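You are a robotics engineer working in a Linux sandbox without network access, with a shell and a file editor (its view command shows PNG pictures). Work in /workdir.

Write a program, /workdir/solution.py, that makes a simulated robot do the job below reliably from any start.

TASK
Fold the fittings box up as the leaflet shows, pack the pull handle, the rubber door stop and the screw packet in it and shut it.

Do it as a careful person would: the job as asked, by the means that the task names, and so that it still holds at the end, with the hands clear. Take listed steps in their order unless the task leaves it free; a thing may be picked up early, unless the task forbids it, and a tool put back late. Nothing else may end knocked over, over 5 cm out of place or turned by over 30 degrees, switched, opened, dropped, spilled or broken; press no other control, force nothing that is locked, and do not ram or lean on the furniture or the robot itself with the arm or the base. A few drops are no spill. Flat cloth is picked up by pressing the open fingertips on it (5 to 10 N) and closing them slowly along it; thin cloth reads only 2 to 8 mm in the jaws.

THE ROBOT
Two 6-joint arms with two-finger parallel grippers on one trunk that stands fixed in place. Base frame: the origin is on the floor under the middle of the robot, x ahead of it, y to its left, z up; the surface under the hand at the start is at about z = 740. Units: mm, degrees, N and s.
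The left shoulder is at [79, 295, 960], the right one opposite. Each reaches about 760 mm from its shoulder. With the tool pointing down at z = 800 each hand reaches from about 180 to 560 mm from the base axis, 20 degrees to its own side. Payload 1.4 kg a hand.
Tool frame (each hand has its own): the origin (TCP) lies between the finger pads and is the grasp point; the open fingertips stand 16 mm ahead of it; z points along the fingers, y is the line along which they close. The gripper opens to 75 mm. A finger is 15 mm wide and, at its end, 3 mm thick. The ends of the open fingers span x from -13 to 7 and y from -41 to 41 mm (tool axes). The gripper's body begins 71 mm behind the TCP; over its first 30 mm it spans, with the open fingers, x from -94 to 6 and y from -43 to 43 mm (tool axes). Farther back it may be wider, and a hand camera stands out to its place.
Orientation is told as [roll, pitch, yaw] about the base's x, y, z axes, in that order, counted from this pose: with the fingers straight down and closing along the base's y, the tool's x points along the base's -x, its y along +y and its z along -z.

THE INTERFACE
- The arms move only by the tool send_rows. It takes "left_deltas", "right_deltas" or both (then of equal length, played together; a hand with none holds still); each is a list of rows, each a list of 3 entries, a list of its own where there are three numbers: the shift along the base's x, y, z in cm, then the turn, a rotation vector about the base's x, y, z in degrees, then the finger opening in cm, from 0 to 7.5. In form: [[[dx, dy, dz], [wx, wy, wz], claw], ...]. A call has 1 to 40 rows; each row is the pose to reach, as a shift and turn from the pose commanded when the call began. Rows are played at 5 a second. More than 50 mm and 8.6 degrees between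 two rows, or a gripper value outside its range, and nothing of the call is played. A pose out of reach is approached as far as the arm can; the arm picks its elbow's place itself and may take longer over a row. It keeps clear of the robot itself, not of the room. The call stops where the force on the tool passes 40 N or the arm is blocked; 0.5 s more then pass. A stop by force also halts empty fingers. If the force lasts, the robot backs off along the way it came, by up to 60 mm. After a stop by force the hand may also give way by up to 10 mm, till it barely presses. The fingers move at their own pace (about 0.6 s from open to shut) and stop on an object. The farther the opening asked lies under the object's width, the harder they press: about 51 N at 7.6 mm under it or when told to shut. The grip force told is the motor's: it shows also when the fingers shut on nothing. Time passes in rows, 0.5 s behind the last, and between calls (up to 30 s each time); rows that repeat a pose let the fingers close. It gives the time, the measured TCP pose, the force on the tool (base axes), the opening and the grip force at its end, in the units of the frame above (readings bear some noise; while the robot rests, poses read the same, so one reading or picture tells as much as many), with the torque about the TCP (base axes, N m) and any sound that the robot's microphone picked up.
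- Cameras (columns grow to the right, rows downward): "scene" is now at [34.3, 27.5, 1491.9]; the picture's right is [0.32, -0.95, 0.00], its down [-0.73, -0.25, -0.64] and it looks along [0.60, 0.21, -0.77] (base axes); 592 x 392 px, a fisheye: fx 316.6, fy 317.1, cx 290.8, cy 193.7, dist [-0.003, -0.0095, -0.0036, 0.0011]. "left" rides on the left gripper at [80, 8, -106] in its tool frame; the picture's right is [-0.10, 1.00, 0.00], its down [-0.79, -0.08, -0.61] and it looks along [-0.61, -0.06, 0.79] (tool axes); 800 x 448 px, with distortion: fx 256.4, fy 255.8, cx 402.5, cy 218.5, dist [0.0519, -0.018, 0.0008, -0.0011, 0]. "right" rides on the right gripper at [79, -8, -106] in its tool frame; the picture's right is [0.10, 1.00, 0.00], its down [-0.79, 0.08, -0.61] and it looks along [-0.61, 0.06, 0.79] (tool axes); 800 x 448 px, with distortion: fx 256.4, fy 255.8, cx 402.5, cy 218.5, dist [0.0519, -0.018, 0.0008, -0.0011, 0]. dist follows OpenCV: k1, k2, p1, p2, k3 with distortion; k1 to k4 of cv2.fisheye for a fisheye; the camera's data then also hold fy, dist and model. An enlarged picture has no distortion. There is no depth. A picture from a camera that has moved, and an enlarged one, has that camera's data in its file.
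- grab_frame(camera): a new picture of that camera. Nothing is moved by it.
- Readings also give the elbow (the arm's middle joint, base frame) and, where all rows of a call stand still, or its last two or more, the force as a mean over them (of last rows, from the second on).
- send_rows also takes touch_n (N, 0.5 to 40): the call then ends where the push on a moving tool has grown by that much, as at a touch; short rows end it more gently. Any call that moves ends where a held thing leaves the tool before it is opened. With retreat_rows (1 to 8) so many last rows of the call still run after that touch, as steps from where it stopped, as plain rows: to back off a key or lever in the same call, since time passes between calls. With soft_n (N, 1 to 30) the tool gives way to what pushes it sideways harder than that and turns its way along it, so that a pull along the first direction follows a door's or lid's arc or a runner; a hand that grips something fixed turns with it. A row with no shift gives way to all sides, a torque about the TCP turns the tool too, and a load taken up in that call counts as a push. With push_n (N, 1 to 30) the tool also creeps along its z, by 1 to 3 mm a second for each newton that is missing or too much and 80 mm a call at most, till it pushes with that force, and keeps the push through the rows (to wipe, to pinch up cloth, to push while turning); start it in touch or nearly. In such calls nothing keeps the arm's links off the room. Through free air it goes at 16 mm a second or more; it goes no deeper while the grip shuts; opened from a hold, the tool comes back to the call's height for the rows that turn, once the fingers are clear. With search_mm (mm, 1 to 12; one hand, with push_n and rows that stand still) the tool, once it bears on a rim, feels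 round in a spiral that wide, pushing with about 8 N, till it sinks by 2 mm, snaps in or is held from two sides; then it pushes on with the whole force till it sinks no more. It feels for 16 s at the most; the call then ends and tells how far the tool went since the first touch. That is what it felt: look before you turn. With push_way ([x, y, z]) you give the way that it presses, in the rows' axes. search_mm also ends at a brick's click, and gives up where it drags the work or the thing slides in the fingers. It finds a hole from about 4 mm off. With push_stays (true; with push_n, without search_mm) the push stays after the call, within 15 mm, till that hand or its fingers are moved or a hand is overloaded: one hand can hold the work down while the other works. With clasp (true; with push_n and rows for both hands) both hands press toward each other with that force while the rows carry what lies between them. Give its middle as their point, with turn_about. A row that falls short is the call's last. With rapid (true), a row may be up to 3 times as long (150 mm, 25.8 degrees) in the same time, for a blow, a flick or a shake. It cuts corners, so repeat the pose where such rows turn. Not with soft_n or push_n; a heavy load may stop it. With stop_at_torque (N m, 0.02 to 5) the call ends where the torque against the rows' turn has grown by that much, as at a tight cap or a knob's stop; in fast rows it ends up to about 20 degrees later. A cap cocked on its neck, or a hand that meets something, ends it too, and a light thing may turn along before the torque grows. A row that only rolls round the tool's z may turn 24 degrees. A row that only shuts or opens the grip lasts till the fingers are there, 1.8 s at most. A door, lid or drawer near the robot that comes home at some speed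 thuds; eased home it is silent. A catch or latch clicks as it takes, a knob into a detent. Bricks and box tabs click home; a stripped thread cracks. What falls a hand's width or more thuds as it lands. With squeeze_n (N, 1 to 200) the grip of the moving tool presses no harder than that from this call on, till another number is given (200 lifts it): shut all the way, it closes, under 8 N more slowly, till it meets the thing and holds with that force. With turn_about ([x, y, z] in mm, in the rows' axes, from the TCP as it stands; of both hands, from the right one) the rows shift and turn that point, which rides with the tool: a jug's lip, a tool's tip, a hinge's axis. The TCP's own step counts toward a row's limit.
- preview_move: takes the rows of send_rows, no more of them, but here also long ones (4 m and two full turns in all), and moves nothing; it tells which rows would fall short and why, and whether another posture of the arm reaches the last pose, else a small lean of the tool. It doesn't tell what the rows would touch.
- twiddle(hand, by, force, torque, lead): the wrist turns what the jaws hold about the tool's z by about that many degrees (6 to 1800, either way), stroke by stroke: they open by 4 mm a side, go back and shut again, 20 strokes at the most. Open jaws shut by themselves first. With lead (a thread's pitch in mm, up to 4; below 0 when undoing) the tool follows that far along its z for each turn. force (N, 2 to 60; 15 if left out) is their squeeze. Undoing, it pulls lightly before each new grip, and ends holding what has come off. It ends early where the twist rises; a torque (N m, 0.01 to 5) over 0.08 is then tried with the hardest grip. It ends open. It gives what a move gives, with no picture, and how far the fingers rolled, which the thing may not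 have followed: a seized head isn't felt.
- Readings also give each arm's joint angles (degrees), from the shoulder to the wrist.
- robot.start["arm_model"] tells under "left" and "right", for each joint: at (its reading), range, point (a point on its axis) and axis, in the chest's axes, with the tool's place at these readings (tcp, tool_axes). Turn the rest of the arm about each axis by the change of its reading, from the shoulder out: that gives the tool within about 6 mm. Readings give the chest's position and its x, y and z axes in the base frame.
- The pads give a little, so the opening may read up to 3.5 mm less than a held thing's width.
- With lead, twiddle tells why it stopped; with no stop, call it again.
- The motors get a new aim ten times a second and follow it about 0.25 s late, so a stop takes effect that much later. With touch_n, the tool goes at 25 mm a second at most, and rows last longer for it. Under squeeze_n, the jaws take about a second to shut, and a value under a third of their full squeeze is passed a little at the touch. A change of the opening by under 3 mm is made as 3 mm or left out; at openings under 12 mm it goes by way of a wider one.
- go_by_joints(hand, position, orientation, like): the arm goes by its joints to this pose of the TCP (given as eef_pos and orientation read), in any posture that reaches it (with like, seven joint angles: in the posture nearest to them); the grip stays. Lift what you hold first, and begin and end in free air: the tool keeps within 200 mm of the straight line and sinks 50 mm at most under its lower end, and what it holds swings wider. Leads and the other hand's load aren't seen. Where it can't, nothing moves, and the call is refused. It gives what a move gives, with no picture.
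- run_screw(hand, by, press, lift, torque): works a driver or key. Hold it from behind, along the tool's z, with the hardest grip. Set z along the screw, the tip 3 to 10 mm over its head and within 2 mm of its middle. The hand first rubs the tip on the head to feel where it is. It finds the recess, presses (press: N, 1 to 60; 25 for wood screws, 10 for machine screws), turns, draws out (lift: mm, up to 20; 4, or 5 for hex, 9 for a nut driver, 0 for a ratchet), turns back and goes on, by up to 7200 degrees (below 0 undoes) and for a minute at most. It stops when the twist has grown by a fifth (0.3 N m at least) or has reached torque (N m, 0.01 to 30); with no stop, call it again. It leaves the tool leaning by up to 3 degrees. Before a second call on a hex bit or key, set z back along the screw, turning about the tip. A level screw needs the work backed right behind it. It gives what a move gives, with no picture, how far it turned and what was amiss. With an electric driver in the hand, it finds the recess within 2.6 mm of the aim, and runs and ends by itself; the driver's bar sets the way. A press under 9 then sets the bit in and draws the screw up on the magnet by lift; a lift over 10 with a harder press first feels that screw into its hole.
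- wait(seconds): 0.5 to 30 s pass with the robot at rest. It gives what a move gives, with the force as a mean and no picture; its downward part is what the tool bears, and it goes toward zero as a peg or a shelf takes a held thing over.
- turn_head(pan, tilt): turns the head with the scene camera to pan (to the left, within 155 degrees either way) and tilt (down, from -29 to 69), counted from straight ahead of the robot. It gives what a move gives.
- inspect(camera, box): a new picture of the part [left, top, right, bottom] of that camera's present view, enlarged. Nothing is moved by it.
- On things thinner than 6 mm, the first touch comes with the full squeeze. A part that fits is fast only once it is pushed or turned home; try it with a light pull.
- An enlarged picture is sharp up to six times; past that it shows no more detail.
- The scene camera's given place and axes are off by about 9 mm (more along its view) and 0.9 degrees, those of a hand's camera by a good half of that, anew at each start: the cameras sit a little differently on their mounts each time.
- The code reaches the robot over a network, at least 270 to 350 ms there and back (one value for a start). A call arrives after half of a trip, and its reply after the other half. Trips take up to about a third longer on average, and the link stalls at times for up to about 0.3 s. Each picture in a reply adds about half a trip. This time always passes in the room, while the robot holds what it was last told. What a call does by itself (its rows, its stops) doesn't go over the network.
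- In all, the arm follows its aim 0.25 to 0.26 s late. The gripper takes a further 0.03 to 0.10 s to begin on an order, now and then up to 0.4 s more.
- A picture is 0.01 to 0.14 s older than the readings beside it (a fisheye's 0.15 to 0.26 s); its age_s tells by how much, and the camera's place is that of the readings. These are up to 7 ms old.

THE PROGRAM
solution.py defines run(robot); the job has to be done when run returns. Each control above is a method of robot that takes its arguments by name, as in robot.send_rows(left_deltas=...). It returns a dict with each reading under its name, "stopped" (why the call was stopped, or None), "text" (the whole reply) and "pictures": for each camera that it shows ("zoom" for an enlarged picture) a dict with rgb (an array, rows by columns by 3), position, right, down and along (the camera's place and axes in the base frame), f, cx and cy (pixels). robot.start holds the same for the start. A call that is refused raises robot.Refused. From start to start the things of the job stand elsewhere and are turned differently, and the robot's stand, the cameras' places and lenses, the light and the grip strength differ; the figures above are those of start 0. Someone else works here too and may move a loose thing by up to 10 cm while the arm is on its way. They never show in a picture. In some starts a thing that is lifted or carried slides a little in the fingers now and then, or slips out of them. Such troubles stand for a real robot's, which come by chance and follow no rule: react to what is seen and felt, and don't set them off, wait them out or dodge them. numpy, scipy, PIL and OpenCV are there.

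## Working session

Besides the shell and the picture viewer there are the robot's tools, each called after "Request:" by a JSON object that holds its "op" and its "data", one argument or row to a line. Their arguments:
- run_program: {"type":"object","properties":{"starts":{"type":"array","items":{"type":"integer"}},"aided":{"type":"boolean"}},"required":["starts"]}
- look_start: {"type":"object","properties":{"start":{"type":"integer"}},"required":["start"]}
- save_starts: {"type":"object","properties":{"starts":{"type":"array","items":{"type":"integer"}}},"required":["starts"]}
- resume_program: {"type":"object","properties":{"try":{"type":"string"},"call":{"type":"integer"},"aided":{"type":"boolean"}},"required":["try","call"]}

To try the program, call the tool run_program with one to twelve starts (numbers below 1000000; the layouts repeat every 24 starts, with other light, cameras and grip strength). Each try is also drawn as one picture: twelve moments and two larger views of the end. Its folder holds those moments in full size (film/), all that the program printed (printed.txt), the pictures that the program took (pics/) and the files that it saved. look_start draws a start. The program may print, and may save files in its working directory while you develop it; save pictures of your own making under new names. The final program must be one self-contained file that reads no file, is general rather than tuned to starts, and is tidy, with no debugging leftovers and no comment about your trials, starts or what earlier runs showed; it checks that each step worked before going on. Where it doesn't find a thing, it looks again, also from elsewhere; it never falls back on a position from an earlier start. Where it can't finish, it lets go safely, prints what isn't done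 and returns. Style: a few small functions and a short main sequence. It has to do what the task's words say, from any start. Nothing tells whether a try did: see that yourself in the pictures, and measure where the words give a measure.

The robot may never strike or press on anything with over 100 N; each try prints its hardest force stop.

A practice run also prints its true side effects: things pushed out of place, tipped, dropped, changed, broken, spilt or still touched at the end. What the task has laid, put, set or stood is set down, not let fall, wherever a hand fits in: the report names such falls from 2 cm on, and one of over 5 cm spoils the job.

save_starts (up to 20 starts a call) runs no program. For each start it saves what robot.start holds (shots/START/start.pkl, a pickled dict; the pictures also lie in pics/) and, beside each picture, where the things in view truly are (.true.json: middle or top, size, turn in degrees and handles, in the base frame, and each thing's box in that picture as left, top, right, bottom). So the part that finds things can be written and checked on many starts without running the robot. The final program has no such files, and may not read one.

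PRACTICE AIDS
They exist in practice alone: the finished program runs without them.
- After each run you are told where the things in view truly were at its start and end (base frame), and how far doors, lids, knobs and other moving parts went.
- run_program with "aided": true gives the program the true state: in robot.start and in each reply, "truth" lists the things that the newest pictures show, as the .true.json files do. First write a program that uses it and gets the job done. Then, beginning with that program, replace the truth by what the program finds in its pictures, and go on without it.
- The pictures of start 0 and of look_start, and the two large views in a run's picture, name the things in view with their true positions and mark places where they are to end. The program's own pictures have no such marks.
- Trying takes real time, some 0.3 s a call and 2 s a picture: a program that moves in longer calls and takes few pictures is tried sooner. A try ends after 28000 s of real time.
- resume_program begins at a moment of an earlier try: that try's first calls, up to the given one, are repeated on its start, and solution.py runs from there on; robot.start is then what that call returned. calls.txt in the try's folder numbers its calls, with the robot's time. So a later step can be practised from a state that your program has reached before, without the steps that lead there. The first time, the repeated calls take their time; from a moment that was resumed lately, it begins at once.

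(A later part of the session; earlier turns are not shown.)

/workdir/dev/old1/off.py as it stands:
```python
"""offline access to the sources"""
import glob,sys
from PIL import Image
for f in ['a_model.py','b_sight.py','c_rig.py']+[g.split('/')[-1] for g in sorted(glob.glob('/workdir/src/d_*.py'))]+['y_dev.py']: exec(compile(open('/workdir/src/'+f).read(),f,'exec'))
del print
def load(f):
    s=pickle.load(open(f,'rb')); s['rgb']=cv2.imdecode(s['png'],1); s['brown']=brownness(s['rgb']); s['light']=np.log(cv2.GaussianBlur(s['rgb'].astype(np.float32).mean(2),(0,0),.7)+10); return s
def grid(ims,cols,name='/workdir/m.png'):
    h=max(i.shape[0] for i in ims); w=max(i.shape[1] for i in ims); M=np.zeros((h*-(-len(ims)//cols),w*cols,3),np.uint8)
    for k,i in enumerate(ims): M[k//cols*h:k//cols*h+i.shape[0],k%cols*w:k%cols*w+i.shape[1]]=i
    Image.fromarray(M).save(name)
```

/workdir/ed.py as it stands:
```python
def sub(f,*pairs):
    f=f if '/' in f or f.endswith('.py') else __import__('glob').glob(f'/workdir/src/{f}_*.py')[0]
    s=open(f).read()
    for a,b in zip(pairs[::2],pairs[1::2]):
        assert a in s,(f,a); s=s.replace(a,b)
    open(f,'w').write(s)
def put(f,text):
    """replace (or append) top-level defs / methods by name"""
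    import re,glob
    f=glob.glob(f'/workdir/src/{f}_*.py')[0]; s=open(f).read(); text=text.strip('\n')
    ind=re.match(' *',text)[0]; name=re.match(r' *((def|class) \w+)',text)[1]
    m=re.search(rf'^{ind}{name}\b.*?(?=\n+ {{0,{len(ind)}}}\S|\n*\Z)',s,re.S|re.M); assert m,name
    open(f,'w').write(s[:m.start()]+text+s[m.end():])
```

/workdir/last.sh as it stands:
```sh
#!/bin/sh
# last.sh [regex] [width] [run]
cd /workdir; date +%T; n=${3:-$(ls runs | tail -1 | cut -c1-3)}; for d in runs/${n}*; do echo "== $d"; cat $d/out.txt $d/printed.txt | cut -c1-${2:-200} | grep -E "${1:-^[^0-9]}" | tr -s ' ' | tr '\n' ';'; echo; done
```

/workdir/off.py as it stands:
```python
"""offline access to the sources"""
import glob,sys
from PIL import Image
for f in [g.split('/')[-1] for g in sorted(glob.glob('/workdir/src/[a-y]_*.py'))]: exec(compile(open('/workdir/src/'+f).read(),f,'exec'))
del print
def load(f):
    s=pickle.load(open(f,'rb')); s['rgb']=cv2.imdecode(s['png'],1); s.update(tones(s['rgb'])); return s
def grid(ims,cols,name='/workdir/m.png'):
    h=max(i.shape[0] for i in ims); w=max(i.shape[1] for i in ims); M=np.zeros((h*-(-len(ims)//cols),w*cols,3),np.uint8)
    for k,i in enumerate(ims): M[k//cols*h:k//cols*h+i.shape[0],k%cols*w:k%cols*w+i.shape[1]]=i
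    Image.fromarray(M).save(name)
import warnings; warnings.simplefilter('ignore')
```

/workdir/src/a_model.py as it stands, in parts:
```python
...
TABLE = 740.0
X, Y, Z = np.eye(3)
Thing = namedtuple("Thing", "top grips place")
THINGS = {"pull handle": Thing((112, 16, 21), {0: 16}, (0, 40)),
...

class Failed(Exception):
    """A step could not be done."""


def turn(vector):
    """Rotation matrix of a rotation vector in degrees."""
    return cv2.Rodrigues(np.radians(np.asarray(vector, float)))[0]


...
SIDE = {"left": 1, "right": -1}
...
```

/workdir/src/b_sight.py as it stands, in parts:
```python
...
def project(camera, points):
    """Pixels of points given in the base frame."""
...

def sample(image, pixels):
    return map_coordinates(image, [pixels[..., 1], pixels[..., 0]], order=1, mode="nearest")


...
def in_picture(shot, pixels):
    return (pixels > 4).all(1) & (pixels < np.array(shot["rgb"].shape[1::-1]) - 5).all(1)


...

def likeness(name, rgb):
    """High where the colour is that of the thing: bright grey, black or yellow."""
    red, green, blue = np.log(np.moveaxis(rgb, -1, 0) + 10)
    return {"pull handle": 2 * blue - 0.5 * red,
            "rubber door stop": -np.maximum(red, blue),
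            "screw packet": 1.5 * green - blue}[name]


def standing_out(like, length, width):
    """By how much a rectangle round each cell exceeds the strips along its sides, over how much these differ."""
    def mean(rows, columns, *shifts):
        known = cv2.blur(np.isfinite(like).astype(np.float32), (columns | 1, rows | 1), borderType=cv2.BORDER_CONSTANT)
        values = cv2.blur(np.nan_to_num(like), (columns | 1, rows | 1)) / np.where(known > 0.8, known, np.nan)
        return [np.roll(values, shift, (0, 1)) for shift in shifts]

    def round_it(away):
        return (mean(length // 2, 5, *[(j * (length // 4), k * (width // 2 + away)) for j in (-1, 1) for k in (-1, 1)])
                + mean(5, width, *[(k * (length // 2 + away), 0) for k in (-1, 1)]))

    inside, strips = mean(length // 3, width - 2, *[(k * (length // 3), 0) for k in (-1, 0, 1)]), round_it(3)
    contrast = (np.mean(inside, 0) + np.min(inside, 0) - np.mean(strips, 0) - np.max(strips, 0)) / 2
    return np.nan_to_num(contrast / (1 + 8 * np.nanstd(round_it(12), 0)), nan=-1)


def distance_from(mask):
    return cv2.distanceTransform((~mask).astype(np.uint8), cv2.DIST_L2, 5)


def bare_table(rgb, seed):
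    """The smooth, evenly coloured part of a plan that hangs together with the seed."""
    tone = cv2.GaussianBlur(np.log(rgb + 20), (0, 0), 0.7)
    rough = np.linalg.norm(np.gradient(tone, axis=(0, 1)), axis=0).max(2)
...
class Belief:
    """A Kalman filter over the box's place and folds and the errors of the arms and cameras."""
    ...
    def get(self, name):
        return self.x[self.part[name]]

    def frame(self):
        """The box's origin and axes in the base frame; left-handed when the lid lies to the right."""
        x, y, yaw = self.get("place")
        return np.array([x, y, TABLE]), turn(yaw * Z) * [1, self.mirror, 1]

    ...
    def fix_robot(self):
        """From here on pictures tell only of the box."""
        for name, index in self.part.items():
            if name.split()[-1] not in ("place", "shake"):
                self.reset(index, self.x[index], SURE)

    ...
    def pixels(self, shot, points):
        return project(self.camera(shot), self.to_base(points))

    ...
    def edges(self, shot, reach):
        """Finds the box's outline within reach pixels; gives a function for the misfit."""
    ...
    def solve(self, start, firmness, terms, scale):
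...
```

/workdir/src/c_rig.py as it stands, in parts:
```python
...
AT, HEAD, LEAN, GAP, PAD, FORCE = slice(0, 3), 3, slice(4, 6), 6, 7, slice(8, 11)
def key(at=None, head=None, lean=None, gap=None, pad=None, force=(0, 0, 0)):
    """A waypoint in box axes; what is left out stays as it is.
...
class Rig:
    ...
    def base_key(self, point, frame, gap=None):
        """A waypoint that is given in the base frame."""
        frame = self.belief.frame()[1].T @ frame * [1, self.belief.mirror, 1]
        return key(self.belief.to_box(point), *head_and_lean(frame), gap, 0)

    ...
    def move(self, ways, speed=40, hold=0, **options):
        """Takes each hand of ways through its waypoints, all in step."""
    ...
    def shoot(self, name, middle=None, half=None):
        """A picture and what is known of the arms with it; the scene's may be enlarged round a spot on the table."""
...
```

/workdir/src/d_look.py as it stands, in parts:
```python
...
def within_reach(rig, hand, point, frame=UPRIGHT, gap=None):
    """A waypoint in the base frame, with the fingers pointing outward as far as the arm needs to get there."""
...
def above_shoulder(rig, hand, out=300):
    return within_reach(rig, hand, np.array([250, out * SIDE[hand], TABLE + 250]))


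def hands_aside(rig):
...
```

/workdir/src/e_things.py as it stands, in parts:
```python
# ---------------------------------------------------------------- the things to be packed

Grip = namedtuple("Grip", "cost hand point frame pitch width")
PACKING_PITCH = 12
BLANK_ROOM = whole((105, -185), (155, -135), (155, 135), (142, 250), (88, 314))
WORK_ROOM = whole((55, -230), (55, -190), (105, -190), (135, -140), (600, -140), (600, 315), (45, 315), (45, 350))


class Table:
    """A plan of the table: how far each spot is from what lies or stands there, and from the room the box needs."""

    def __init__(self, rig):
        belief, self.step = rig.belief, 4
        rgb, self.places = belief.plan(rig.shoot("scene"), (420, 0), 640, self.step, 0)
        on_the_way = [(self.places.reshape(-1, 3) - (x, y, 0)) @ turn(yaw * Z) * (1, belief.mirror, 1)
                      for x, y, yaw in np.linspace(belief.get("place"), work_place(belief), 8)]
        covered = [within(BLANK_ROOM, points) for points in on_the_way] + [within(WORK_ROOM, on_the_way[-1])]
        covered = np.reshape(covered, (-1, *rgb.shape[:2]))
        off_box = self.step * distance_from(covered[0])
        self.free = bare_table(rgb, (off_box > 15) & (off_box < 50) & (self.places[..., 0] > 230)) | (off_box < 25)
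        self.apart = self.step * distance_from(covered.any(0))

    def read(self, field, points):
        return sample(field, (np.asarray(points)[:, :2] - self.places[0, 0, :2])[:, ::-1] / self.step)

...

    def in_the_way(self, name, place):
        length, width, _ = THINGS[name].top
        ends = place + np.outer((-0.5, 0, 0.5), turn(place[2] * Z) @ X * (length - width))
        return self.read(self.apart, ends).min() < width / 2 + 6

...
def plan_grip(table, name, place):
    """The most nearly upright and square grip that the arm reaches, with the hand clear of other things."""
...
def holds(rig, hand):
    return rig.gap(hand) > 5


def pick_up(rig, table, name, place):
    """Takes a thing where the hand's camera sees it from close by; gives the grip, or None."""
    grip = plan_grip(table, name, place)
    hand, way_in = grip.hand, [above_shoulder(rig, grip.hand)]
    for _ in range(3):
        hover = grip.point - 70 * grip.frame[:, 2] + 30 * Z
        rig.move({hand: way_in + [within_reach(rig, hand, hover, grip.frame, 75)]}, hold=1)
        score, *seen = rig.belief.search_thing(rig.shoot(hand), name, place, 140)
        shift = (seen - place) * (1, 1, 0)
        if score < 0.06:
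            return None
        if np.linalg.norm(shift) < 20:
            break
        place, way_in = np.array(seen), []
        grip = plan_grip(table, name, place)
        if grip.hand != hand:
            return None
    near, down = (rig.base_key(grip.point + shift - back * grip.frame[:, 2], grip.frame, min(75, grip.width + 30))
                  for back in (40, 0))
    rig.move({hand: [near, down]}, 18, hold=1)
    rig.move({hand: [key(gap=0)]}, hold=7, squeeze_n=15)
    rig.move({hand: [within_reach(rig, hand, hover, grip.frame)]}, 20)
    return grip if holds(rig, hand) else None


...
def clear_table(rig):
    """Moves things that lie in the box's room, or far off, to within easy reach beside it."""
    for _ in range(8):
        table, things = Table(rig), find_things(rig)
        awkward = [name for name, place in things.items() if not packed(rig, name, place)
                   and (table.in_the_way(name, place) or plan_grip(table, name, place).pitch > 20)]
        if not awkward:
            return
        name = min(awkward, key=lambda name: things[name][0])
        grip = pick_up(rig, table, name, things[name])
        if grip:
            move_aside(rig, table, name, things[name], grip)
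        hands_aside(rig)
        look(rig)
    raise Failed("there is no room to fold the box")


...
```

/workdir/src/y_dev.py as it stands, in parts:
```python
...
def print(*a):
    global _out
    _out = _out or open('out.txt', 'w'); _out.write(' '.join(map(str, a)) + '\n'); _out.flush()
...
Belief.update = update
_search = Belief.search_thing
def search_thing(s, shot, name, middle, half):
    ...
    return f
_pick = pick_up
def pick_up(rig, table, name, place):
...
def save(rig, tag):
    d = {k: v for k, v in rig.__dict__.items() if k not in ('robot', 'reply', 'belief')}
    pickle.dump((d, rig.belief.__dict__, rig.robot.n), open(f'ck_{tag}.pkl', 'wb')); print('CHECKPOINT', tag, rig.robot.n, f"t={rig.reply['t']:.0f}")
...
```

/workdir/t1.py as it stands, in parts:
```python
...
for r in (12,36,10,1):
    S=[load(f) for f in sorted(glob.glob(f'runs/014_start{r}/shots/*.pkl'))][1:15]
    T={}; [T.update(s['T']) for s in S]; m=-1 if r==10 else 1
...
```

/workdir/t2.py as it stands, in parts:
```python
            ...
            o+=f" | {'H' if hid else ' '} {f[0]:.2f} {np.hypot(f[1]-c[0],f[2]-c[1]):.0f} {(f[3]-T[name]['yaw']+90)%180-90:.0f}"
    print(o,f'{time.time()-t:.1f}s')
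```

Request:
{"op": "run_program", "data": {
  "starts": [1,3,5,18],
  "aided": true
}}

```text
start 1: the program ran to its end; ended at 429 s after 167 calls; force stops 0; side effects: none; picture: runs/052_start1/film.png
truly, at the start (base frame, mm): fittings box middle [489.0, -105.0, 741.0], turned 2.0 degrees; pull handle middle [587.0, 306.0, 750.0], turned -35.0 degrees; fittings box inside top [489.0, -104.0, 743.0], turned 2.0 degrees; rubber door stop middle [446.0, 262.0, 750.0], turned -62.0 degrees; screw packet middle [679.0, -95.0, 750.0], turned 38.0 degrees; hanger screw middle [470.0, 478.0, 762.0], turned 0.0 degrees; hanger screw middle [470.0, 453.0, 762.0], turned 0.0 degrees; hanger screw middle [470.0, 503.0, 762.0], turned 0.0 degrees; hanger screw middle [470.0, 528.0, 762.0], turned 0.0 degrees; screw block middle [470.0, 490.0, 750.0], turned -90.0 degrees; hub cap middle [400.0, 660.0, 745.0], turned 0.0 degrees; electric cross screwdriver middle [584.0, 470.0, 899.0], turned -90.0 degrees; way bar (green end pushed in: it drives in; red: o middle [579.0, 470.0, 848.0], slid to 5.0 (shut -5.0, open 5.0); fittings box inner wall middle [495.0, -262.0, 741.0], turned to -0.0 degrees (shut 90.0, open 0.0); fittings box left front ear middle [367.0, -212.0, 741.0], turned to -0.0 degrees (shut 90.0, open 0.0); electric cross screwdriver shaft middle [585.0, 470.0, 795.0], turned to -0.0 degrees (shut 0.0, open 360.0)
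truly, at the end (base frame, mm): fittings box middle [400.0, -89.0, 742.0], turned 0.0 degrees; pull handle middle [587.0, 306.0, 750.0], turned -35.0 degrees; fittings box inside top [400.0, -87.0, 743.0], turned 0.0 degrees; rubber door stop middle [402.0, 292.0, 750.0], turned 8.0 degrees; screw packet middle [425.0, -358.0, 750.0], turned -1.0 degrees; screw block middle [470.0, 490.0, 750.0], turned -90.0 degrees; electric cross screwdriver middle [584.0, 470.0, 899.0], turned -90.0 degrees; fittings box left front ear middle [293.0, -192.0, 765.0], turned to -0.4 degrees (shut 90.0, open 0.0); fittings box inner wall middle [401.0, -246.0, 743.0], turned to -0.0 degrees (shut 90.0, open 0.0); nylon wheel middle [400.0, 730.0, 745.0], turned -90.0 degrees; fittings box wall top middle [401.0, -218.0, 742.0], turned to -0.0 degrees (shut 90.0, open 0.0); tool block middle [585.0, 470.0, 775.0], turned -90.0 degrees; fittings box lid flap middle [398.0, 200.0, 742.0], turned to 0.0 degrees (shut 90.0, open 0.0); fittings box front wall middle [401.0, -190.0, 742.0], turned to 1.0 degrees (shut 90.0, open 0.0); fittings box left lid wing middle [283.0, 110.0, 742.0], turned to 0.1 degrees (shut 90.0, open 0.0); fittings box right front ear middle [508.0, -191.0, 765.0], turned to 0.0 degrees (shut 90.0, open 0.0)
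truly, parts that move: way bar (green end pushed in: it drives in; red: o slides from -5 (shut) to 5 (open) mm: 5 at the start, 5 to 5 on the way, 5 at the end; fittings box inner wall turns from 90 (shut) to 0 (open) degrees: -0 at the start, -0 to -0 on the way, -0 at the end; fittings box left front ear turns from 90 (shut) to 0 (open) degrees: -0 at the start, -13.5 to -0 on the way, -0.4 at the end; electric cross screwdriver shaft turns from 0 (shut) to 360 (open) degrees: -0 at the start, -0 to -0 on the way, -0 at the end; fittings box left side turns from 90 (shut) to 0 (open) degrees: 0 at the start, 0 to 141.2 on the way, 75.9 at the end; fittings box left lid wing turns from 90 (shut) to 0 (open) degrees: 0 at the start, 0 to 0.1 on the way, 0.1 at the end; fittings box wall top turns from 90 (shut) to 0 (open) degrees: -0 at the start, -0 to -0 on the way, -0 at the end; fittings box lid flap turns from 90 (shut) to 0 (open) degrees: 0 at the start, 0 to 0 on the way, 0 at the end
  var = nanvar(a, axis=axis, dtype=dtype, out=out, ddof=ddof,

start 3: the program ran to its end; ended at 700 s after 250 calls; force stops 0; side effects: none; picture: runs/052_start3/film.png
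truly, at the start (base frame, mm): fittings box middle [422.0, -105.0, 741.0], turned -169.0 degrees; pull handle middle [515.0, 173.0, 750.0], turned -90.0 degrees; fittings box inside top [422.0, -107.0, 743.0], turned -169.0 degrees; rubber door stop middle [348.0, 220.0, 750.0], turned -158.0 degrees; screw packet middle [745.0, -393.0, 750.0], turned 98.0 degrees; hanger screw middle [470.0, 503.0, 762.0], turned 0.0 degrees; hanger screw middle [470.0, 478.0, 762.0], turned 0.0 degrees; hanger screw middle [470.0, 528.0, 762.0], turned 0.0 degrees; hanger screw middle [470.0, 453.0, 762.0], turned 0.0 degrees; screw block middle [470.0, 490.0, 750.0], turned -90.0 degrees; hub cap middle [400.0, 605.0, 745.0], turned 0.0 degrees; electric cross screwdriver middle [584.0, 470.0, 899.0], turned -90.0 degrees; way bar (green end pushed in: it drives in; red: o middle [579.0, 470.0, 848.0], slid to 5.0 (shut -5.0, open 5.0); hub cap middle [400.0, 660.0, 745.0], turned 0.0 degrees; fittings box right side middle [298.0, -130.0, 741.0], turned to 0.0 degrees (shut 90.0, open 0.0); fittings box right back ear middle [318.0, -228.0, 741.0], turned to 0.0 degrees (shut 90.0, open 0.0)
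truly, at the end (base frame, mm): fittings box middle [440.0, -110.0, 742.0], turned -166.0 degrees; pull handle middle [516.0, 303.0, 750.0], turned 0.0 degrees; fittings box inside top [440.0, -111.0, 743.0], turned -166.0 degrees; rubber door stop middle [395.0, 350.0, 750.0], turned -57.0 degrees; screw packet middle [731.0, -450.0, 750.0], turned 86.0 degrees; fittings box right lid wing middle [374.0, -331.0, 742.0], turned to 0.0 degrees (shut 90.0, open 0.0); screw block middle [470.0, 490.0, 750.0], turned -90.0 degrees; electric cross screwdriver middle [584.0, 470.0, 899.0], turned -90.0 degrees; fittings box right back ear middle [341.0, -237.0, 742.0], turned to 0.0 degrees (shut 90.0, open 0.0); way bar (green end pushed in: it drives in; red: o middle [579.0, 470.0, 848.0], slid to 5.0 (shut -5.0, open 5.0); fittings box lid flap middle [507.0, -390.0, 742.0], turned to 0.0 degrees (shut 90.0, open 0.0); fittings box lid middle [486.0, -301.0, 741.0], turned to 0.0 degrees (shut 90.0, open 0.0); electric cross screwdriver shaft middle [585.0, 470.0, 795.0], turned to -0.0 degrees (shut 0.0, open 360.0); tool block middle [585.0, 470.0, 775.0], turned -90.0 degrees; fittings box back wall middle [463.0, -208.0, 742.0], turned to -0.0 degrees (shut 90.0, open 0.0); fittings box right side middle [317.0, -139.0, 742.0], turned to 0.0 degrees (shut 90.0, open 0.0)
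truly, parts that move: way bar (green end pushed in: it drives in; red: o slides from -5 (shut) to 5 (open) mm: 5 at the start, 5 to 5 on the way, 5 at the end; fittings box right side turns from 90 (shut) to 0 (open) degrees: 0 at the start, 0 to 0 on the way, 0 at the end; fittings box right back ear turns from 90 (shut) to 0 (open) degrees: 0 at the start, 0 to 0 on the way, 0 at the end; fittings box right lid wing turns from 90 (shut) to 0 (open) degrees: 0 at the start, 0 to 0 on the way, 0 at the end; fittings box lid flap turns from 90 (shut) to 0 (open) degrees: 0 at the start, 0 to 0 on the way, 0 at the end; fittings box lid turns from 90 (shut) to 0 (open) degrees: 0 at the start, 0 to 0 on the way, 0 at the end; fittings box back wall turns from 90 (shut) to 0 (open) degrees: -0 at the start, -0 to -0 on the way, -0 at the end; fittings box right front ear turns from 90 (shut) to 0 (open) degrees: -0 at the start, -0 to -0 on the way, -0 at the end
  var = nanvar(a, axis=axis, dtype=dtype, out=out, ddof=ddof,

start 5: the program ran to its end; ended at 499 s after 195 calls; force stops 1, the hardest at 44 N; side effects: hg tools tipped; hg tools power was pushed out of place; hg tools was pushed out of place; picture: runs/052_start5/film.png
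truly, at the start (base frame, mm): fittings box middle [455.0, -45.0, 741.0], turned -22.0 degrees; pull handle middle [651.0, 240.0, 750.0], turned 128.0 degrees; fittings box inside top [456.0, -44.0, 743.0], turned -22.0 degrees; rubber door stop middle [505.0, 334.0, 750.0], turned 179.0 degrees; screw packet middle [641.0, -370.0, 750.0], turned 121.0 degrees; fittings box left front ear middle [300.0, -92.0, 741.0], turned to -0.0 degrees (shut 90.0, open 0.0); fittings box left back ear middle [377.0, 96.0, 741.0], turned to 0.0 degrees (shut 90.0, open 0.0); fittings box front wall middle [417.0, -139.0, 741.0], turned to -0.0 degrees (shut 90.0, open 0.0); fittings box wall top middle [406.0, -165.0, 741.0], turned to -0.0 degrees (shut 90.0, open 0.0); fittings box left side middle [338.0, 3.0, 741.0], turned to 0.0 degrees (shut 90.0, open 0.0); fittings box inner wall middle [396.0, -190.0, 741.0], turned to -0.0 degrees (shut 90.0, open 0.0); fittings box left lid wing middle [424.0, 184.0, 741.0], turned to 0.0 degrees (shut 90.0, open 0.0); fittings box back wall middle [494.0, 48.0, 741.0], turned to -0.0 degrees (shut 90.0, open 0.0); fittings box lid middle [530.0, 137.0, 741.0], turned to 0.0 degrees (shut 90.0, open 0.0); fittings box right front ear middle [533.0, -188.0, 741.0], turned to -0.0 degrees (shut 90.0, open 0.0); fittings box right side middle [572.0, -93.0, 741.0], turned to 0.0 degrees (shut 90.0, open 0.0)
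truly, at the end (base frame, mm): fittings box middle [455.0, -45.0, 741.0], turned -22.0 degrees; pull handle middle [602.0, 264.0, 750.0], turned 175.0 degrees; fittings box inside top [456.0, -44.0, 743.0], turned -22.0 degrees; rubber door stop middle [505.0, 334.0, 750.0], turned 179.0 degrees; screw packet middle [423.0, -356.0, 750.0], turned 178.0 degrees; hanger screw middle [470.0, 453.0, 762.0], turned 0.0 degrees; screw block middle [470.0, 490.0, 750.0], turned -90.0 degrees; fittings box inner wall middle [396.0, -190.0, 741.0], turned to -0.0 degrees (shut 90.0, open 0.0); fittings box left lid wing middle [424.0, 184.0, 742.0], turned to 0.0 degrees (shut 90.0, open 0.0); tool block middle [619.0, 468.0, 775.0], turned -101.0 degrees; fittings box wall top middle [406.0, -165.0, 741.0], turned to -0.0 degrees (shut 90.0, open 0.0)
truly, parts that move: fittings box left front ear turns from 90 (shut) to 0 (open) degrees: -0 at the start, -0 to -0 on the way, -0 at the end; fittings box left back ear turns from 90 (shut) to 0 (open) degrees: 0 at the start, 0 to 0 on the way, 0 at the end; fittings box front wall turns from 90 (shut) to 0 (open) degrees: -0 at the start, -0 to -0 on the way, -0 at the end; fittings box wall top turns from 90 (shut) to 0 (open) degrees: -0 at the start, -0 to -0 on the way, -0 at the end; fittings box left side turns from 90 (shut) to 0 (open) degrees: 0 at the start, 0 to 0 on the way, 0 at the end; fittings box inner wall turns from 90 (shut) to 0 (open) degrees: -0 at the start, -0 to -0 on the way, -0 at the end; fittings box left lid wing turns from 90 (shut) to 0 (open) degrees: 0 at the start, 0 to 0 on the way, 0 at the end; fittings box back wall turns from 90 (shut) to 0 (open) degrees: -0 at the start, -0 to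 -0 on the way, 0 at the end
  var = nanvar(a, axis=axis, dtype=dtype, out=out, ddof=ddof,

start 18: the program ran to its end; ended at 406 s after 158 calls; force stops 0; side effects: none; picture: runs/052_start18/film.png
truly, at the start (base frame, mm): fittings box middle [418.0, 125.0, 741.0], turned 176.0 degrees; pull handle middle [531.0, 391.0, 750.0], turned -100.0 degrees; fittings box inside top [417.0, 123.0, 743.0], turned 176.0 degrees; rubber door stop middle [724.0, 457.0, 750.0], turned -167.0 degrees; screw packet middle [626.0, -102.0, 750.0], turned 10.0 degrees; fittings box right lid wing middle [288.0, -67.0, 741.0], turned to 0.0 degrees (shut 90.0, open 0.0); fittings box right back ear middle [285.0, 33.0, 741.0], turned to 0.0 degrees (shut 90.0, open 0.0); fittings box lid middle [404.0, -72.0, 741.0], turned to 0.0 degrees (shut 90.0, open 0.0); fittings box back wall middle [410.0, 24.0, 741.0], turned to -0.0 degrees (shut 90.0, open 0.0); fittings box right side middle [292.0, 133.0, 741.0], turned to 0.0 degrees (shut 90.0, open 0.0); fittings box lid flap middle [397.0, -163.0, 741.0], turned to 0.0 degrees (shut 90.0, open 0.0); hanger screw middle [420.0, 553.0, 762.0], turned 0.0 degrees; hanger screw middle [420.0, 578.0, 762.0], turned 0.0 degrees; hanger screw middle [420.0, 603.0, 762.0], turned 0.0 degrees; screw block middle [420.0, 590.0, 750.0], turned -90.0 degrees; hanger screw middle [420.0, 628.0, 762.0], turned 0.0 degrees
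truly, at the end (base frame, mm): fittings box middle [412.0, 95.0, 742.0], turned 178.0 degrees; pull handle middle [531.0, 391.0, 750.0], turned -100.0 degrees; fittings box inside top [412.0, 93.0, 743.0], turned 178.0 degrees; rubber door stop middle [404.0, 351.0, 750.0], turned 178.0 degrees; screw packet middle [413.0, -294.0, 750.0], turned 2.0 degrees; electric cross screwdriver middle [534.0, 570.0, 899.0], turned -90.0 degrees; screw block middle [420.0, 590.0, 750.0], turned -90.0 degrees; fittings box right front ear middle [308.0, 201.0, 765.0], turned to -1.8 degrees (shut 90.0, open 0.0); tool block middle [535.0, 570.0, 775.0], turned -90.0 degrees; fittings box inner wall middle [418.0, 251.0, 743.0], turned to -0.0 degrees (shut 90.0, open 0.0); fittings box wall top middle [417.0, 224.0, 742.0], turned to -0.0 degrees (shut 90.0, open 0.0); fittings box lid flap middle [402.0, -194.0, 742.0], turned to 0.0 degrees (shut 90.0, open 0.0); fittings box front wall middle [416.0, 196.0, 742.0], turned to 0.9 degrees (shut 90.0, open 0.0); fittings box right side middle [305.0, 99.0, 765.0], turned to 75.4 degrees (shut 90.0, open 0.0); fittings box left front ear middle [523.0, 193.0, 765.0], turned to -0.7 degrees (shut 90.0, open 0.0)
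truly, parts that move: fittings box right lid wing turns from 90 (shut) to 0 (open) degrees: 0 at the start, 0 to 0 on the way, 0 at the end; fittings box right back ear turns from 90 (shut) to 0 (open) degrees: 0 at the start, -14.6 to 24.7 on the way, 10.1 at the end; fittings box lid turns from 90 (shut) to 0 (open) degrees: 0 at the start, -0.1 to 2.8 on the way, -0 at the end; fittings box back wall turns from 90 (shut) to 0 (open) degrees: -0 at the start, -3.7 to -0 on the way, 0 at the end; fittings box right side turns from 90 (shut) to 0 (open) degrees: 0 at the start, 0 to 141.8 on the way, 75.4 at the end; fittings box lid flap turns from 90 (shut) to 0 (open) degrees: 0 at the start, 0 to 0 on the way, 0 at the end; way bar (green end pushed in: it drives in; red: o slides from -5 (shut) to 5 (open) mm: 5 at the start, 5 to 5 on the way, 5 at the end; fittings box right front ear turns from 90 (shut) to 0 (open) degrees: -0 at the start, -14.6 to -0 on the way, -1.8 at the end
  var = nanvar(a, axis=axis, dtype=dtype, out=out, ddof=ddof,
```

```bash
cd /workdir; ./last.sh
```

```text
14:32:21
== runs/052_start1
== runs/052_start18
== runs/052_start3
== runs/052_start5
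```

```bash
cd /workdir; sed -i "s/tr '\\\\n' ';'; echo/tr '\\\\n' ';' | head -c \${MAX:-2200}; echo/; s/| cut -c1/| grep -v -e nanvar -e RuntimeWarn | cut -c1/" last.sh; cat last.sh | tail -1; python3 -c "
from off import *
ims=[load(f'runs/052_start{s}/shots/{n:03d}.pkl')['rgb'] for s,n in ((5,27),(5,28),(3,42))]
ims+=[load(f'runs/052_start{s}/shots/{n:03d}.pkl')['rgb'][:330,104:696] for s,n in ((3,30),(1,44),(3,69))]
grid(ims,3); Image.open('m.png').crop((0,0,1776,925)).save('m.png')"
```

```text
cd /workdir; date +%T; n=${3:-$(ls runs | tail -1 | grep -v -e nanvar -e RuntimeWarn | cut -c1-3)}; for d in runs/${n}*; do echo "== $d"; cat $d/out.txt $d/printed.txt | cut -c1-${2:-200} | grep -E "${1:-^[^0-9]}" | tr -s ' ' | tr '\n' ';' | head -c ${MAX:-2200}; echo; done
```

View /workdir/m.png

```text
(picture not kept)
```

```bash
cd /workdir; cat > last.sh <<'E'
#!/bin/sh
# [MAX=chars] last.sh [regex] [width] [run]
cd /workdir; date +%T; n=${3:-$(ls runs | tail -1 | cut -c1-3)}; for d in runs/${n}*; do echo "== $d"; cat $d/out.txt $d/printed.txt | grep -v -e nanvar -e RuntimeWarn | cut -c1-${2:-200} | grep -E "${1:-^[^0-9]}" | tr -s ' ' | tr '\n' ';' | head -c ${MAX:-2200}; echo; done
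E
python3 - <<'E'
from ed import *
s=open('src/a_model.py').read()
a=s.index('Thing = namedtuple'); b=s.index('\n\nclass Failed')
s=s[:a]+s[b:]
s+='''# ---------------------------------------------------------------- the things

def block(length, width, *heights):
    return np.array(list(product((-length / 2, length / 2), (-width / 2, width / 2), heights)))


def rings(*sizes):
    return np.array([turn(angle * Z) @ (radius, 0, height) for radius, height in sizes for angle in range(0, 360, 30)])


# size: length and width; parts: solids that show more (1) or less (-1) of its colour than what is round them;
# grips: the width in the jaws for each heading of the hand; place: where it goes in the box
Thing = namedtuple("Thing", "size parts grips place")
THINGS = {
    "pull handle": Thing((112, 16), [(block(112, 16, 21), 1)], {0: 16}, (0, 40)),
    "rubber door stop": Thing((38, 38), [(rings((19, 0), (19, 13), (13, 20)), 1), (rings((5.5, 21)), -1)],
                              {0: 38, 45: 38, 90: 38, 135: 38}, (-48, -15)),
    "screw packet": Thing((60, 40), [(block(60, 40, 0, 20), 1)], {0: 40, 90: 60}, (18, -15)),
}


'''
open('src/a_model.py','w').write(s)
s=open('src/b_sight.py').read()
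a=s.index('def likeness'); b=s.index('def distance_from')
s=s[:a]+'''def likeness(name, rgb):
    """High where the colour is that of the thing: bright grey, black or yellow."""
    red, green, blue = np.log(np.moveaxis(rgb, -1, 0).astype(np.float32) + 10)
    return {"pull handle": 1.5 * blue,
            "rubber door stop": -0.6 * np.maximum(red, blue),
            "screw packet": np.clip(green - blue - 2 * abs(red - green), 0, 0.6)}[name]


def rises(image):
    """For each of 24 directions, how clearly the image rises that way at each pixel, from 0 to 1."""
    down, right = np.gradient(cv2.GaussianBlur(image, (0, 0), 1.3))
    steep = np.hypot(down, right)
    ways = np.radians(np.arange(0, 360, 15, dtype=np.float32))[:, None, None]
    return np.maximum(0, np.cos(ways - np.arctan2(down, right)))**4 * steep / np.hypot(steep, 0.04)


def outline_match(camera, edges, name, place, reach):
    """How well the picture's edges match a thing's outline, for each shift by up to reach pixels."""
    total, count = np.zeros((2 * reach + 1,) * 2, np.float32), 0
    for corners, sign in THINGS[name].parts:
        hull = cv2.convexHull(np.float32(project(camera, corners @ turn(place[2] * Z).T + (*place[:2], TABLE))))[:, 0]
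        for start, side in zip(hull, np.roll(hull, -1, 0) - hull):
            way = round(np.degrees(np.arctan2(sign * side[0], -sign * side[1])) / 15) % 24
            steps = int(np.hypot(*side)**0.5)
            for k in range(steps):
                total += cv2.getRectSubPix(edges[way], total.shape, (start + side * (k + 0.5) / steps).tolist())
            count += steps
    return total / max(count, 1)


'''+s[b:]
open('src/b_sight.py','w').write(s)
put('b','''
    def search_thing(self, shot, name, spots):
        """Near each spot, the best match of a thing: how good it is, and the thing's place and heading."""
        camera, edges, (length, width), matches = self.camera(shot), rises(likeness(name, shot["rgb"])), THINGS[name].size, []
        for spot in spots[in_picture(shot, project(camera, spots))]:
            slopes, best = project(camera, spot + np.array([X, Y])) - project(camera, spot), []
            reach = int(55 * abs(slopes).max())
            for yaw in range(0, 180, 180 if length == width else 400 // length):
                _, score, _, peak = cv2.minMaxLoc(outline_match(camera, edges, name, (*spot[:2], yaw), reach))
                best.append((score, peak, yaw))
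            score, peak, yaw = max(best)
            matches.append((score, *(spot + shift_for(camera, spot, np.subtract(peak, reach), (1, 1, 0)))[:2], yaw))
        return matches

    def check_thing(self, shot, name, place):
        """How well a thing shows near this place, and by how much it seems to lie off it."""
        camera, reach = self.camera(shot), 45
        _, score, _, peak = cv2.minMaxLoc(outline_match(camera, rises(likeness(name, shot["rgb"])), name, place, reach))
        return score, shift_for(camera, np.array([*place[:2], TABLE + 15]), np.subtract(peak, reach), (1, 1, 0.2))
''')
sub('b','def sample(','''def shift_for(camera, point, pixels, freedom):
    """The least shift of a point, free by so much along each axis, that moves its picture by these pixels."""
    shift, goal = np.zeros(3), project(camera, point) + pixels
    for _ in range(3):
        here = project(camera, point + shift)
        slopes = project(camera, point + shift + np.eye(3)) - here
        shift += np.diag(freedom) @ slopes @ np.linalg.solve(slopes.T * freedom @ slopes, (goal - here)[0])
    return shift


def sample(''')
s=open('src/e_things.py').read().replace('length, width, _ = THINGS[name].top','length, width = THINGS[name].size').replace('.top[0]','.size[0]')
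open('src/e_things.py','w').write(s)
E
cat >> off.py <<'E'
def bel(s):
    B=Belief([0,0,0],s['mirror']); B.x=s['x'].copy(); B.fix_robot(); return B
E
cat > t4.py <<'E'
from off import *
spots=np.array(list(product(range(230,800,100),range(-550,551,100),[TABLE])))
for d in sorted(glob.glob(f'runs/{sys.argv[1]}*')):
    fs=[f for f in sorted(glob.glob(d+'/shots/*')) if pickle.load(open(f,'rb'))['args'][1:]==(340,)]
    for k in (0,4):
        shots=[load(f) for f in fs[k:k+2]]; B=bel(shots[0]); T={**shots[0]['T'],**shots[1]['T']}; o=f'{d[5:]} {shots[0]["n"]}'; t=time.time()
        for name in THINGS:
            M=np.array(sum((B.search_thing(s,name,spots[spots[:,1]*sg>0]) for s,sg in zip(shots,(1,-1))),[]))
            e=np.linalg.norm(M[:,1:3]-T[name]['centre'][:2],axis=1); a=max(M[e<25].tolist()); b=max(M[e>70].tolist())
            o+=f" | {a[0]:.2f} {np.subtract(a[1:3],T[name]['centre'][:2]).round()} {(a[3]-T[name]['yaw']+90)%180-90:.0f} vs {b[0]:.2f} {np.round(b[1:3])}"
        print(o,f'{time.time()-t:.1f}s')
E
python3 t4.py 052
```

```text
Traceback (most recent call last):
  File "/workdir/t4.py", line 8, in <module>
    M=np.array(sum((B.search_thing(s,name,spots[spots[:,1]*sg>0]) for s,sg in zip(shots,(1,-1))),[]))
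               ~~~^^^^^^^^^^^^^^^^^^^^^^^^^^^^^^^^^^^^^^^^^^^^^^^^^^^^^^^^^^^^^^^^^^^^^^^^^^^^^^^^^^
  File "/workdir/t4.py", line 8, in <genexpr>
    M=np.array(sum((B.search_thing(s,name,spots[spots[:,1]*sg>0]) for s,sg in zip(shots,(1,-1))),[]))
                    ~~~~~~~~~~~~~~^^^^^^^^^^^^^^^^^^^^^^^^^^^^^^^
TypeError: search_thing() missing 1 required positional argument: 'half'
```

```bash
cd /workdir; python3 - <<'E'
s=open('src/y_dev.py').read()
a=s.index('_search = Belief'); b=s.index('_pick = pick_up')
s=s[:a]+'''_search = Belief.search_thing; _check = Belief.check_thing; RIG = []; SCORES = {}
def search_thing(s, shot, name, spots):
    r = _search(s, shot, name, spots); SCORES.setdefault(name, []).extend(r); return r
def check_thing(s, shot, name, place):
    r = _check(s, shot, name, place)
    if RIG: print('   near', name[:6], f'{r[0]:.2f}', r[1].round()); pickle.dump((RIG[0].robot.n, name, place), open('checks.pkl', 'ab'))
    return r
Belief.search_thing = search_thing; Belief.check_thing = check_thing
_find = find_things; FOUND = {}
def find_things(rig, *a):
    SCORES.clear(); f = _find(rig, *a); T = rig.robot.T; o = []
    for n, p in f.items():
        if np.linalg.norm(p[:2] - FOUND.get(n, 0)) > 4:
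            M = np.array(SCORES[n]); d = np.linalg.norm(M[:, 1:3] - p[:2], axis=1)
            o.append(f"{n[:4]} {p.round().astype(int).tolist()} {M[d < 9, 0].max():.2f}/{M[d > 70, 0].max():.2f}" + (f" e{np.linalg.norm(p[:2] - T[n]['centre'][:2]):.0f}" if n in T else ''))
        FOUND[n] = p[:2]
    print('   found', rig.robot.n, *o)
    return f
'''+s[b:]
open('src/y_dev.py','w').write(s)
E
python3 t4.py 052
```

```text
052_start1 27 | 0.93 [-4. -3.] 2 vs 0.70 [566. 478.] | 0.90 [-3. -3.] 62 vs 0.38 [ 553. -537.] | 0.91 [ 2. -0.] -2 vs 0.12 [ 427. -266.] 2.3s
052_start1 55 | 0.92 [-4. -3.] 2 vs 0.70 [566. 478.] | 0.86 [-2. -3.] -8 vs 0.38 [ 553. -537.] | 0.90 [ 2. -1.] 1 vs 0.12 [ 421. -266.] 2.1s
052_start18 27 | 0.85 [-12.  -3.] 1 vs 0.83 [ 466. -471.] | 0.84 [-10.  -0.] -13 vs 0.35 [ 506. -440.] | 0.91 [-10.  -2.] 2 vs 0.31 [ 432. -166.] 2.3s
052_start18 55 | 0.85 [-12.  -3.] 1 vs 0.83 [ 466. -471.] | 0.85 [-12.  -3.] 2 vs 0.35 [ 506. -438.] | 0.64 [-12.  -0.] 4 vs 0.32 [ 430. -167.] 2.3s
052_start3 27 | 0.90 [ 3. -2.] 0 vs 0.70 [576. 479.] | 0.90 [ 5. -1.] -22 vs 0.34 [492. 622.] | 0.89 [ 3. -2.] -2 vs 0.35 [ 422. -389.] 2.2sTraceback (most recent call last):
  File "/workdir/t4.py", line 9, in <module>
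    e=np.linalg.norm(M[:,1:3]-T[name]['centre'][:2],axis=1); a=max(M[e<25].tolist()); b=max(M[e>70].tolist())
                                                               ~~~^^^^^^^^^^^^^^^^^^
ValueError: max() iterable argument is empty
```

```bash
cd /workdir; python3 - <<'E'
from ed import *
sub('e','''    def in_the_way(''','''    def trust(self, name, place):
        """1 if table or box lies round most of a thing that is seen at this place, down to a half if none does."""
        ring = rings((1, 0)) * (*np.add(THINGS[name].size, 56) / 2, 0) @ turn(place[2] * Z).T + place
        return min(1, 0.5 + 0.8 * self.read(self.free.astype(float), ring).mean())

    def in_the_way(''')
put('e','''
def find_things(rig, table):
    """Where the things lie, and at which heading; the hands' cameras look for what the head does not see."""
    found = {name: (0,) for name in THINGS}
    for camera, side in (("scene", 1), ("scene", -1), *SIDE.items()):
        if camera == "scene":
            shot = rig.shoot(camera, (490, 270 * side), 340)
        elif min(found.values())[0] < SEEN:
            rig.move({camera: [within_reach(rig, camera, np.array([420, 250 * side, TABLE + 250]), gap=75)]}, hold=1)
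            shot = rig.shoot(camera)
            hands_aside(rig)
        else:
            break
        spots = np.array(list(product(range(230, 800, 100), side * np.arange(50, 560, 100), [TABLE])))
        for name in THINGS:
            matches = rig.belief.search_thing(shot, name, spots)
            found[name] = max(found[name], *[(score * table.trust(name, place), *place) for score, *place in matches])
    if min(found.values())[0] < SEEN:
        raise Failed(f"the {min(found, key=found.get)} was not found")
    return {name: np.array(best[1:]) for name, best in found.items()}
''')
put('e','''
def pick_up(rig, table, name, place):
    """Takes a thing, if the hand's camera still sees it there from close by; gives the grip, or None."""
    grip = plan_grip(table, name, place)
    hand, ahead = grip.hand, grip.frame[:, 2]
    hover = within_reach(rig, hand, grip.point - 55 * ahead + 25 * Z, grip.frame, 75)
    rig.move({hand: [above_shoulder(rig, hand), hover]}, hold=1)
    score, shift = rig.belief.check_thing(rig.shoot(hand), name, place)
    if score < SEEN:
        return None
    near, down = (rig.base_key(grip.point + shift - back * ahead, grip.frame, min(75, grip.width + 30)) for back in (35, 0))
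    rig.move({hand: [near, down]}, 18, hold=1)
    rig.move({hand: [key(gap=0)]}, hold=7, squeeze_n=15)
    rig.move({hand: [key(hover[AT], hover[HEAD], hover[LEAN])]}, 20)
    return grip if holds(rig, hand) else None
''')
sub('e','PACKING_PITCH = 12\n','PACKING_PITCH = 12\nSEEN = 0.45\n','        table, things = Table(rig), find_things(rig)\n','        table = Table(rig)\n        things = find_things(rig, table)\n')
E
cat > t4.py <<'E'
from off import *
spots=np.array(list(product(range(230,800,100),range(-550,551,100),[TABLE])))
class FR:
    def __init__(s,shot): s.belief=bel(shot); s.shoot=lambda *a:shot
ims=[]
for d in sorted(glob.glob(f'runs/{sys.argv[1]}*')):
    al=sorted(glob.glob(d+'/shots/*')); meta=[pickle.load(open(f,'rb')) for f in al]
    ks=[k for k,m in enumerate(meta) if m['args'][1:]==(340,) and m['args'][0][1]>0]
    for k in ks[:3:2]:
        shots=[load(f) for f in al[k:k+2]]; B=bel(shots[0]); T={**shots[0]['T'],**shots[1]['T']}; o=f'{d[5:]} {shots[0]["n"]}'; tb=Table(FR(load(al[k-1])))
        for name in THINGS:
            M=np.array(sum((B.search_thing(s,name,spots[spots[:,1]*sg>0]) for s,sg in zip(shots,(1,-1))),[])); M[:,0]*=[tb.trust(name,m[1:]) for m in M]
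            e=np.linalg.norm(M[:,1:3]-T[name]['centre'][:2],axis=1); a=max(M[e<50].tolist()); b=max(M[e>70].tolist())
            o+=f" | {a[0]:.2f} {np.subtract(a[1:3],T[name]['centre'][:2]).round()} vs {b[0]:.2f} {np.round(b[1:3])}"
        print(o)
    for k in ks[:4]:
        if k+2<len(al) and meta[k+2]['name']!='scene':
            s=load(al[k+2]); B=bel(s); tip=B.camera(s)['tcp']
            for name in THINGS:
                if name in s['T'] and np.linalg.norm(tip[:2]-s['T'][name]['centre'][:2])<110:
                    t=s['T'][name]; r=B.check_thing(s,name,np.array([*t['centre'][:2],t['yaw']])); print('   near',s['n'],name,round(r[0],2),r[1])
E
python3 t4.py 052
```

```text
052_start1 27 | 0.93 [-4. -3.] vs 0.65 [566. 478.] | 0.90 [-3. -3.] vs 0.34 [487. 623.] | 0.91 [ 2. -0.] vs 0.12 [ 427. -266.]
052_start1 55 | 0.92 [-4. -3.] vs 0.62 [566. 478.] | 0.86 [-2. -3.] vs 0.32 [487. 623.] | 0.90 [ 2. -1.] vs 0.12 [ 421. -266.]
   near 30 rubber door stop 0.86 [-1.2 -1.1  0.1]
   near 44 screw packet 0.79 [10.6  1.2  2.8]
052_start18 27 | 0.85 [-12.  -3.] vs 0.58 [ 466. -471.] | 0.77 [-10.  -0.] vs 0.26 [513. 347.] | 0.91 [-10.  -2.] vs 0.31 [ 432. -166.]
052_start18 55 | 0.85 [-12.  -3.] vs 0.58 [ 466. -471.] | 0.85 [-12.  -3.] vs 0.26 [513. 347.] | 0.64 [-12.  -0.] vs 0.32 [ 430. -167.]
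   near 30 screw packet 0.88 [-5.3 -1.9 -1.2]
   near 44 rubber door stop 0.65 [1.1 7.3 1.1]
052_start3 27 | 0.90 [ 3. -2.] vs 0.61 [576. 479.] | 0.90 [ 5. -1.] vs 0.33 [492. 622.] | 0.79 [ 3. -2.] vs 0.35 [ 422. -389.]
052_start3 52 | 0.68 [20. 23.] vs 0.59 [579. 474.] | 0.83 [5. 1.] vs 0.33 [ 737. -353.] | 0.80 [ 3. -2.] vs 0.35 [ 422. -389.]
   near 30 rubber door stop 0.8 [ 3.4  5.  -0.7]
   near 44 pull handle 0.88 [ 4.5  2.8 -0.4]
   near 55 pull handle 0.2 [  1.1 -28.7   2.6]
   near 69 screw packet 0.75 [ 6.9 -3.1  4. ]
052_start5 27 | 0.95 [ 8. -2.] vs 0.69 [576. 478.] | 0.85 [ 8. -2.] vs 0.44 [ 633. -335.] | 0.78 [16. -0.] vs 0.26 [ 460. -216.]
052_start5 41 | 0.95 [ 8. -2.] vs 0.69 [575. 477.] | 0.85 [ 8. -2.] vs 0.44 [ 633. -335.] | 0.78 [16. -0.] vs 0.26 [ 460. -216.]
```

```bash
cd /workdir; python3 - <<'E'
from ed import *
sub('b','"pull handle": 1.5 * blue,','"pull handle": 1.5 * np.maximum(4, blue - 2 * np.maximum(0, abs(red - blue) - 0.2)),')
E
python3 t4.py 052 | cut -d'|' -f1,2 | grep -v "near.*[tp] 0"; python3 -c "
from off import *
ims=[load(f'runs/052_start{s}/shots/{n:03d}.pkl')['rgb'][90:450] for s,n in ((1,93),(18,84),(1,107))]
ims+=[load(f'runs/052_start{s}/shots/{n:03d}.pkl')['rgb'][:360,x:x+592] for s,n,x in ((3,52,0),(3,55,104),(1,99,104))]
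grid(ims,3)"; grep -E "^(4[3-9]|9[6-9]|10[0-4]) " runs/052_start3/out.txt | head -6;  grep -E "^(9[6-9]|10[0-4]) " runs/052_start1/out.txt
```

```text
052_start1 27 | 0.93 [-4. -3.] vs 0.55 [736. 101.] 
052_start1 55 | 0.92 [-4. -3.] vs 0.57 [ 750. -151.] 
052_start18 27 | 0.85 [-12.  -3.] vs 0.58 [ 466. -471.] 
052_start18 55 | 0.85 [-12.  -3.] vs 0.58 [ 466. -471.] 
052_start3 27 | 0.90 [ 3. -2.] vs 0.59 [ 493. -342.] 
052_start3 52 | 0.68 [20. 23.] vs 0.56 [ 493. -342.] 
   near 44 pull handle 0.88 [ 4.5  2.8 -0.4]
   near 55 pull handle 0.2 [  1.8 -29.3   2.7]
052_start5 27 | 0.95 [ 8. -2.] vs 0.57 [ 297. -179.] 
052_start5 41 | 0.95 [ 8. -2.] vs 0.57 [ 297. -179.] 
43 l at=146 -264 100 o=281 -2 12 d=1 1 0 f=0 0 0 F=5 2 0 g=75
45 l at=146 -256 2 o=281 -2 12 d=-2 -1 -1 f=0 0 0 F=0 1 -1 g=45
46 l at=146 -256 2 o=281 -2 12 d=0 2 0 f=0 0 0 F=3 -1 0 g=16
48 l at=146 -264 100 o=281 -2 12 d=4 -1 5 f=0 0 0 F=-1 -1 1 g=0
49 l at=-62 -597 250 o=191 0 0 d=-3 -1 0 f=0 0 0 F=3 -3 3 g=0
97 r at=183 344 77 o=239 25 43 d=0 2 2 f=0 0 0 F=7 2 -1 g=75
96 r at=-15 -28 3 o=180 0 30 d=-4 -1 -2 f=0 0 -14 F=1 0 -17 g=0
97 l at=-129 110 14 o=90 0 -18 d=-2 0 0 f=0 0 0 F=-1 -1 -2 g=72
98 l at=-57 68 14 o=90 -2 -18 d=-30 44 7 f=0 -1 0 F=8 -13 -9 g=72
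100 l at=-78 123 79 o=90 -2 -18 d=-1 -5 2 f=0 0 0 F=0 0 3 g=72
101 l at=-99 128 24 o=90 0 -25 d=-2 1 0 f=0 0 0 F=-1 0 -3 g=60
102 l at=-99 52 24 o=90 0 -25 d=1 -2 1 f=0 0 0 F=2 -4 -1 g=60
103 l at=-97 52 24 o=90 0 -25 d=-4 -3 1 f=0 0 0 F=3 -3 -2 g=12
```

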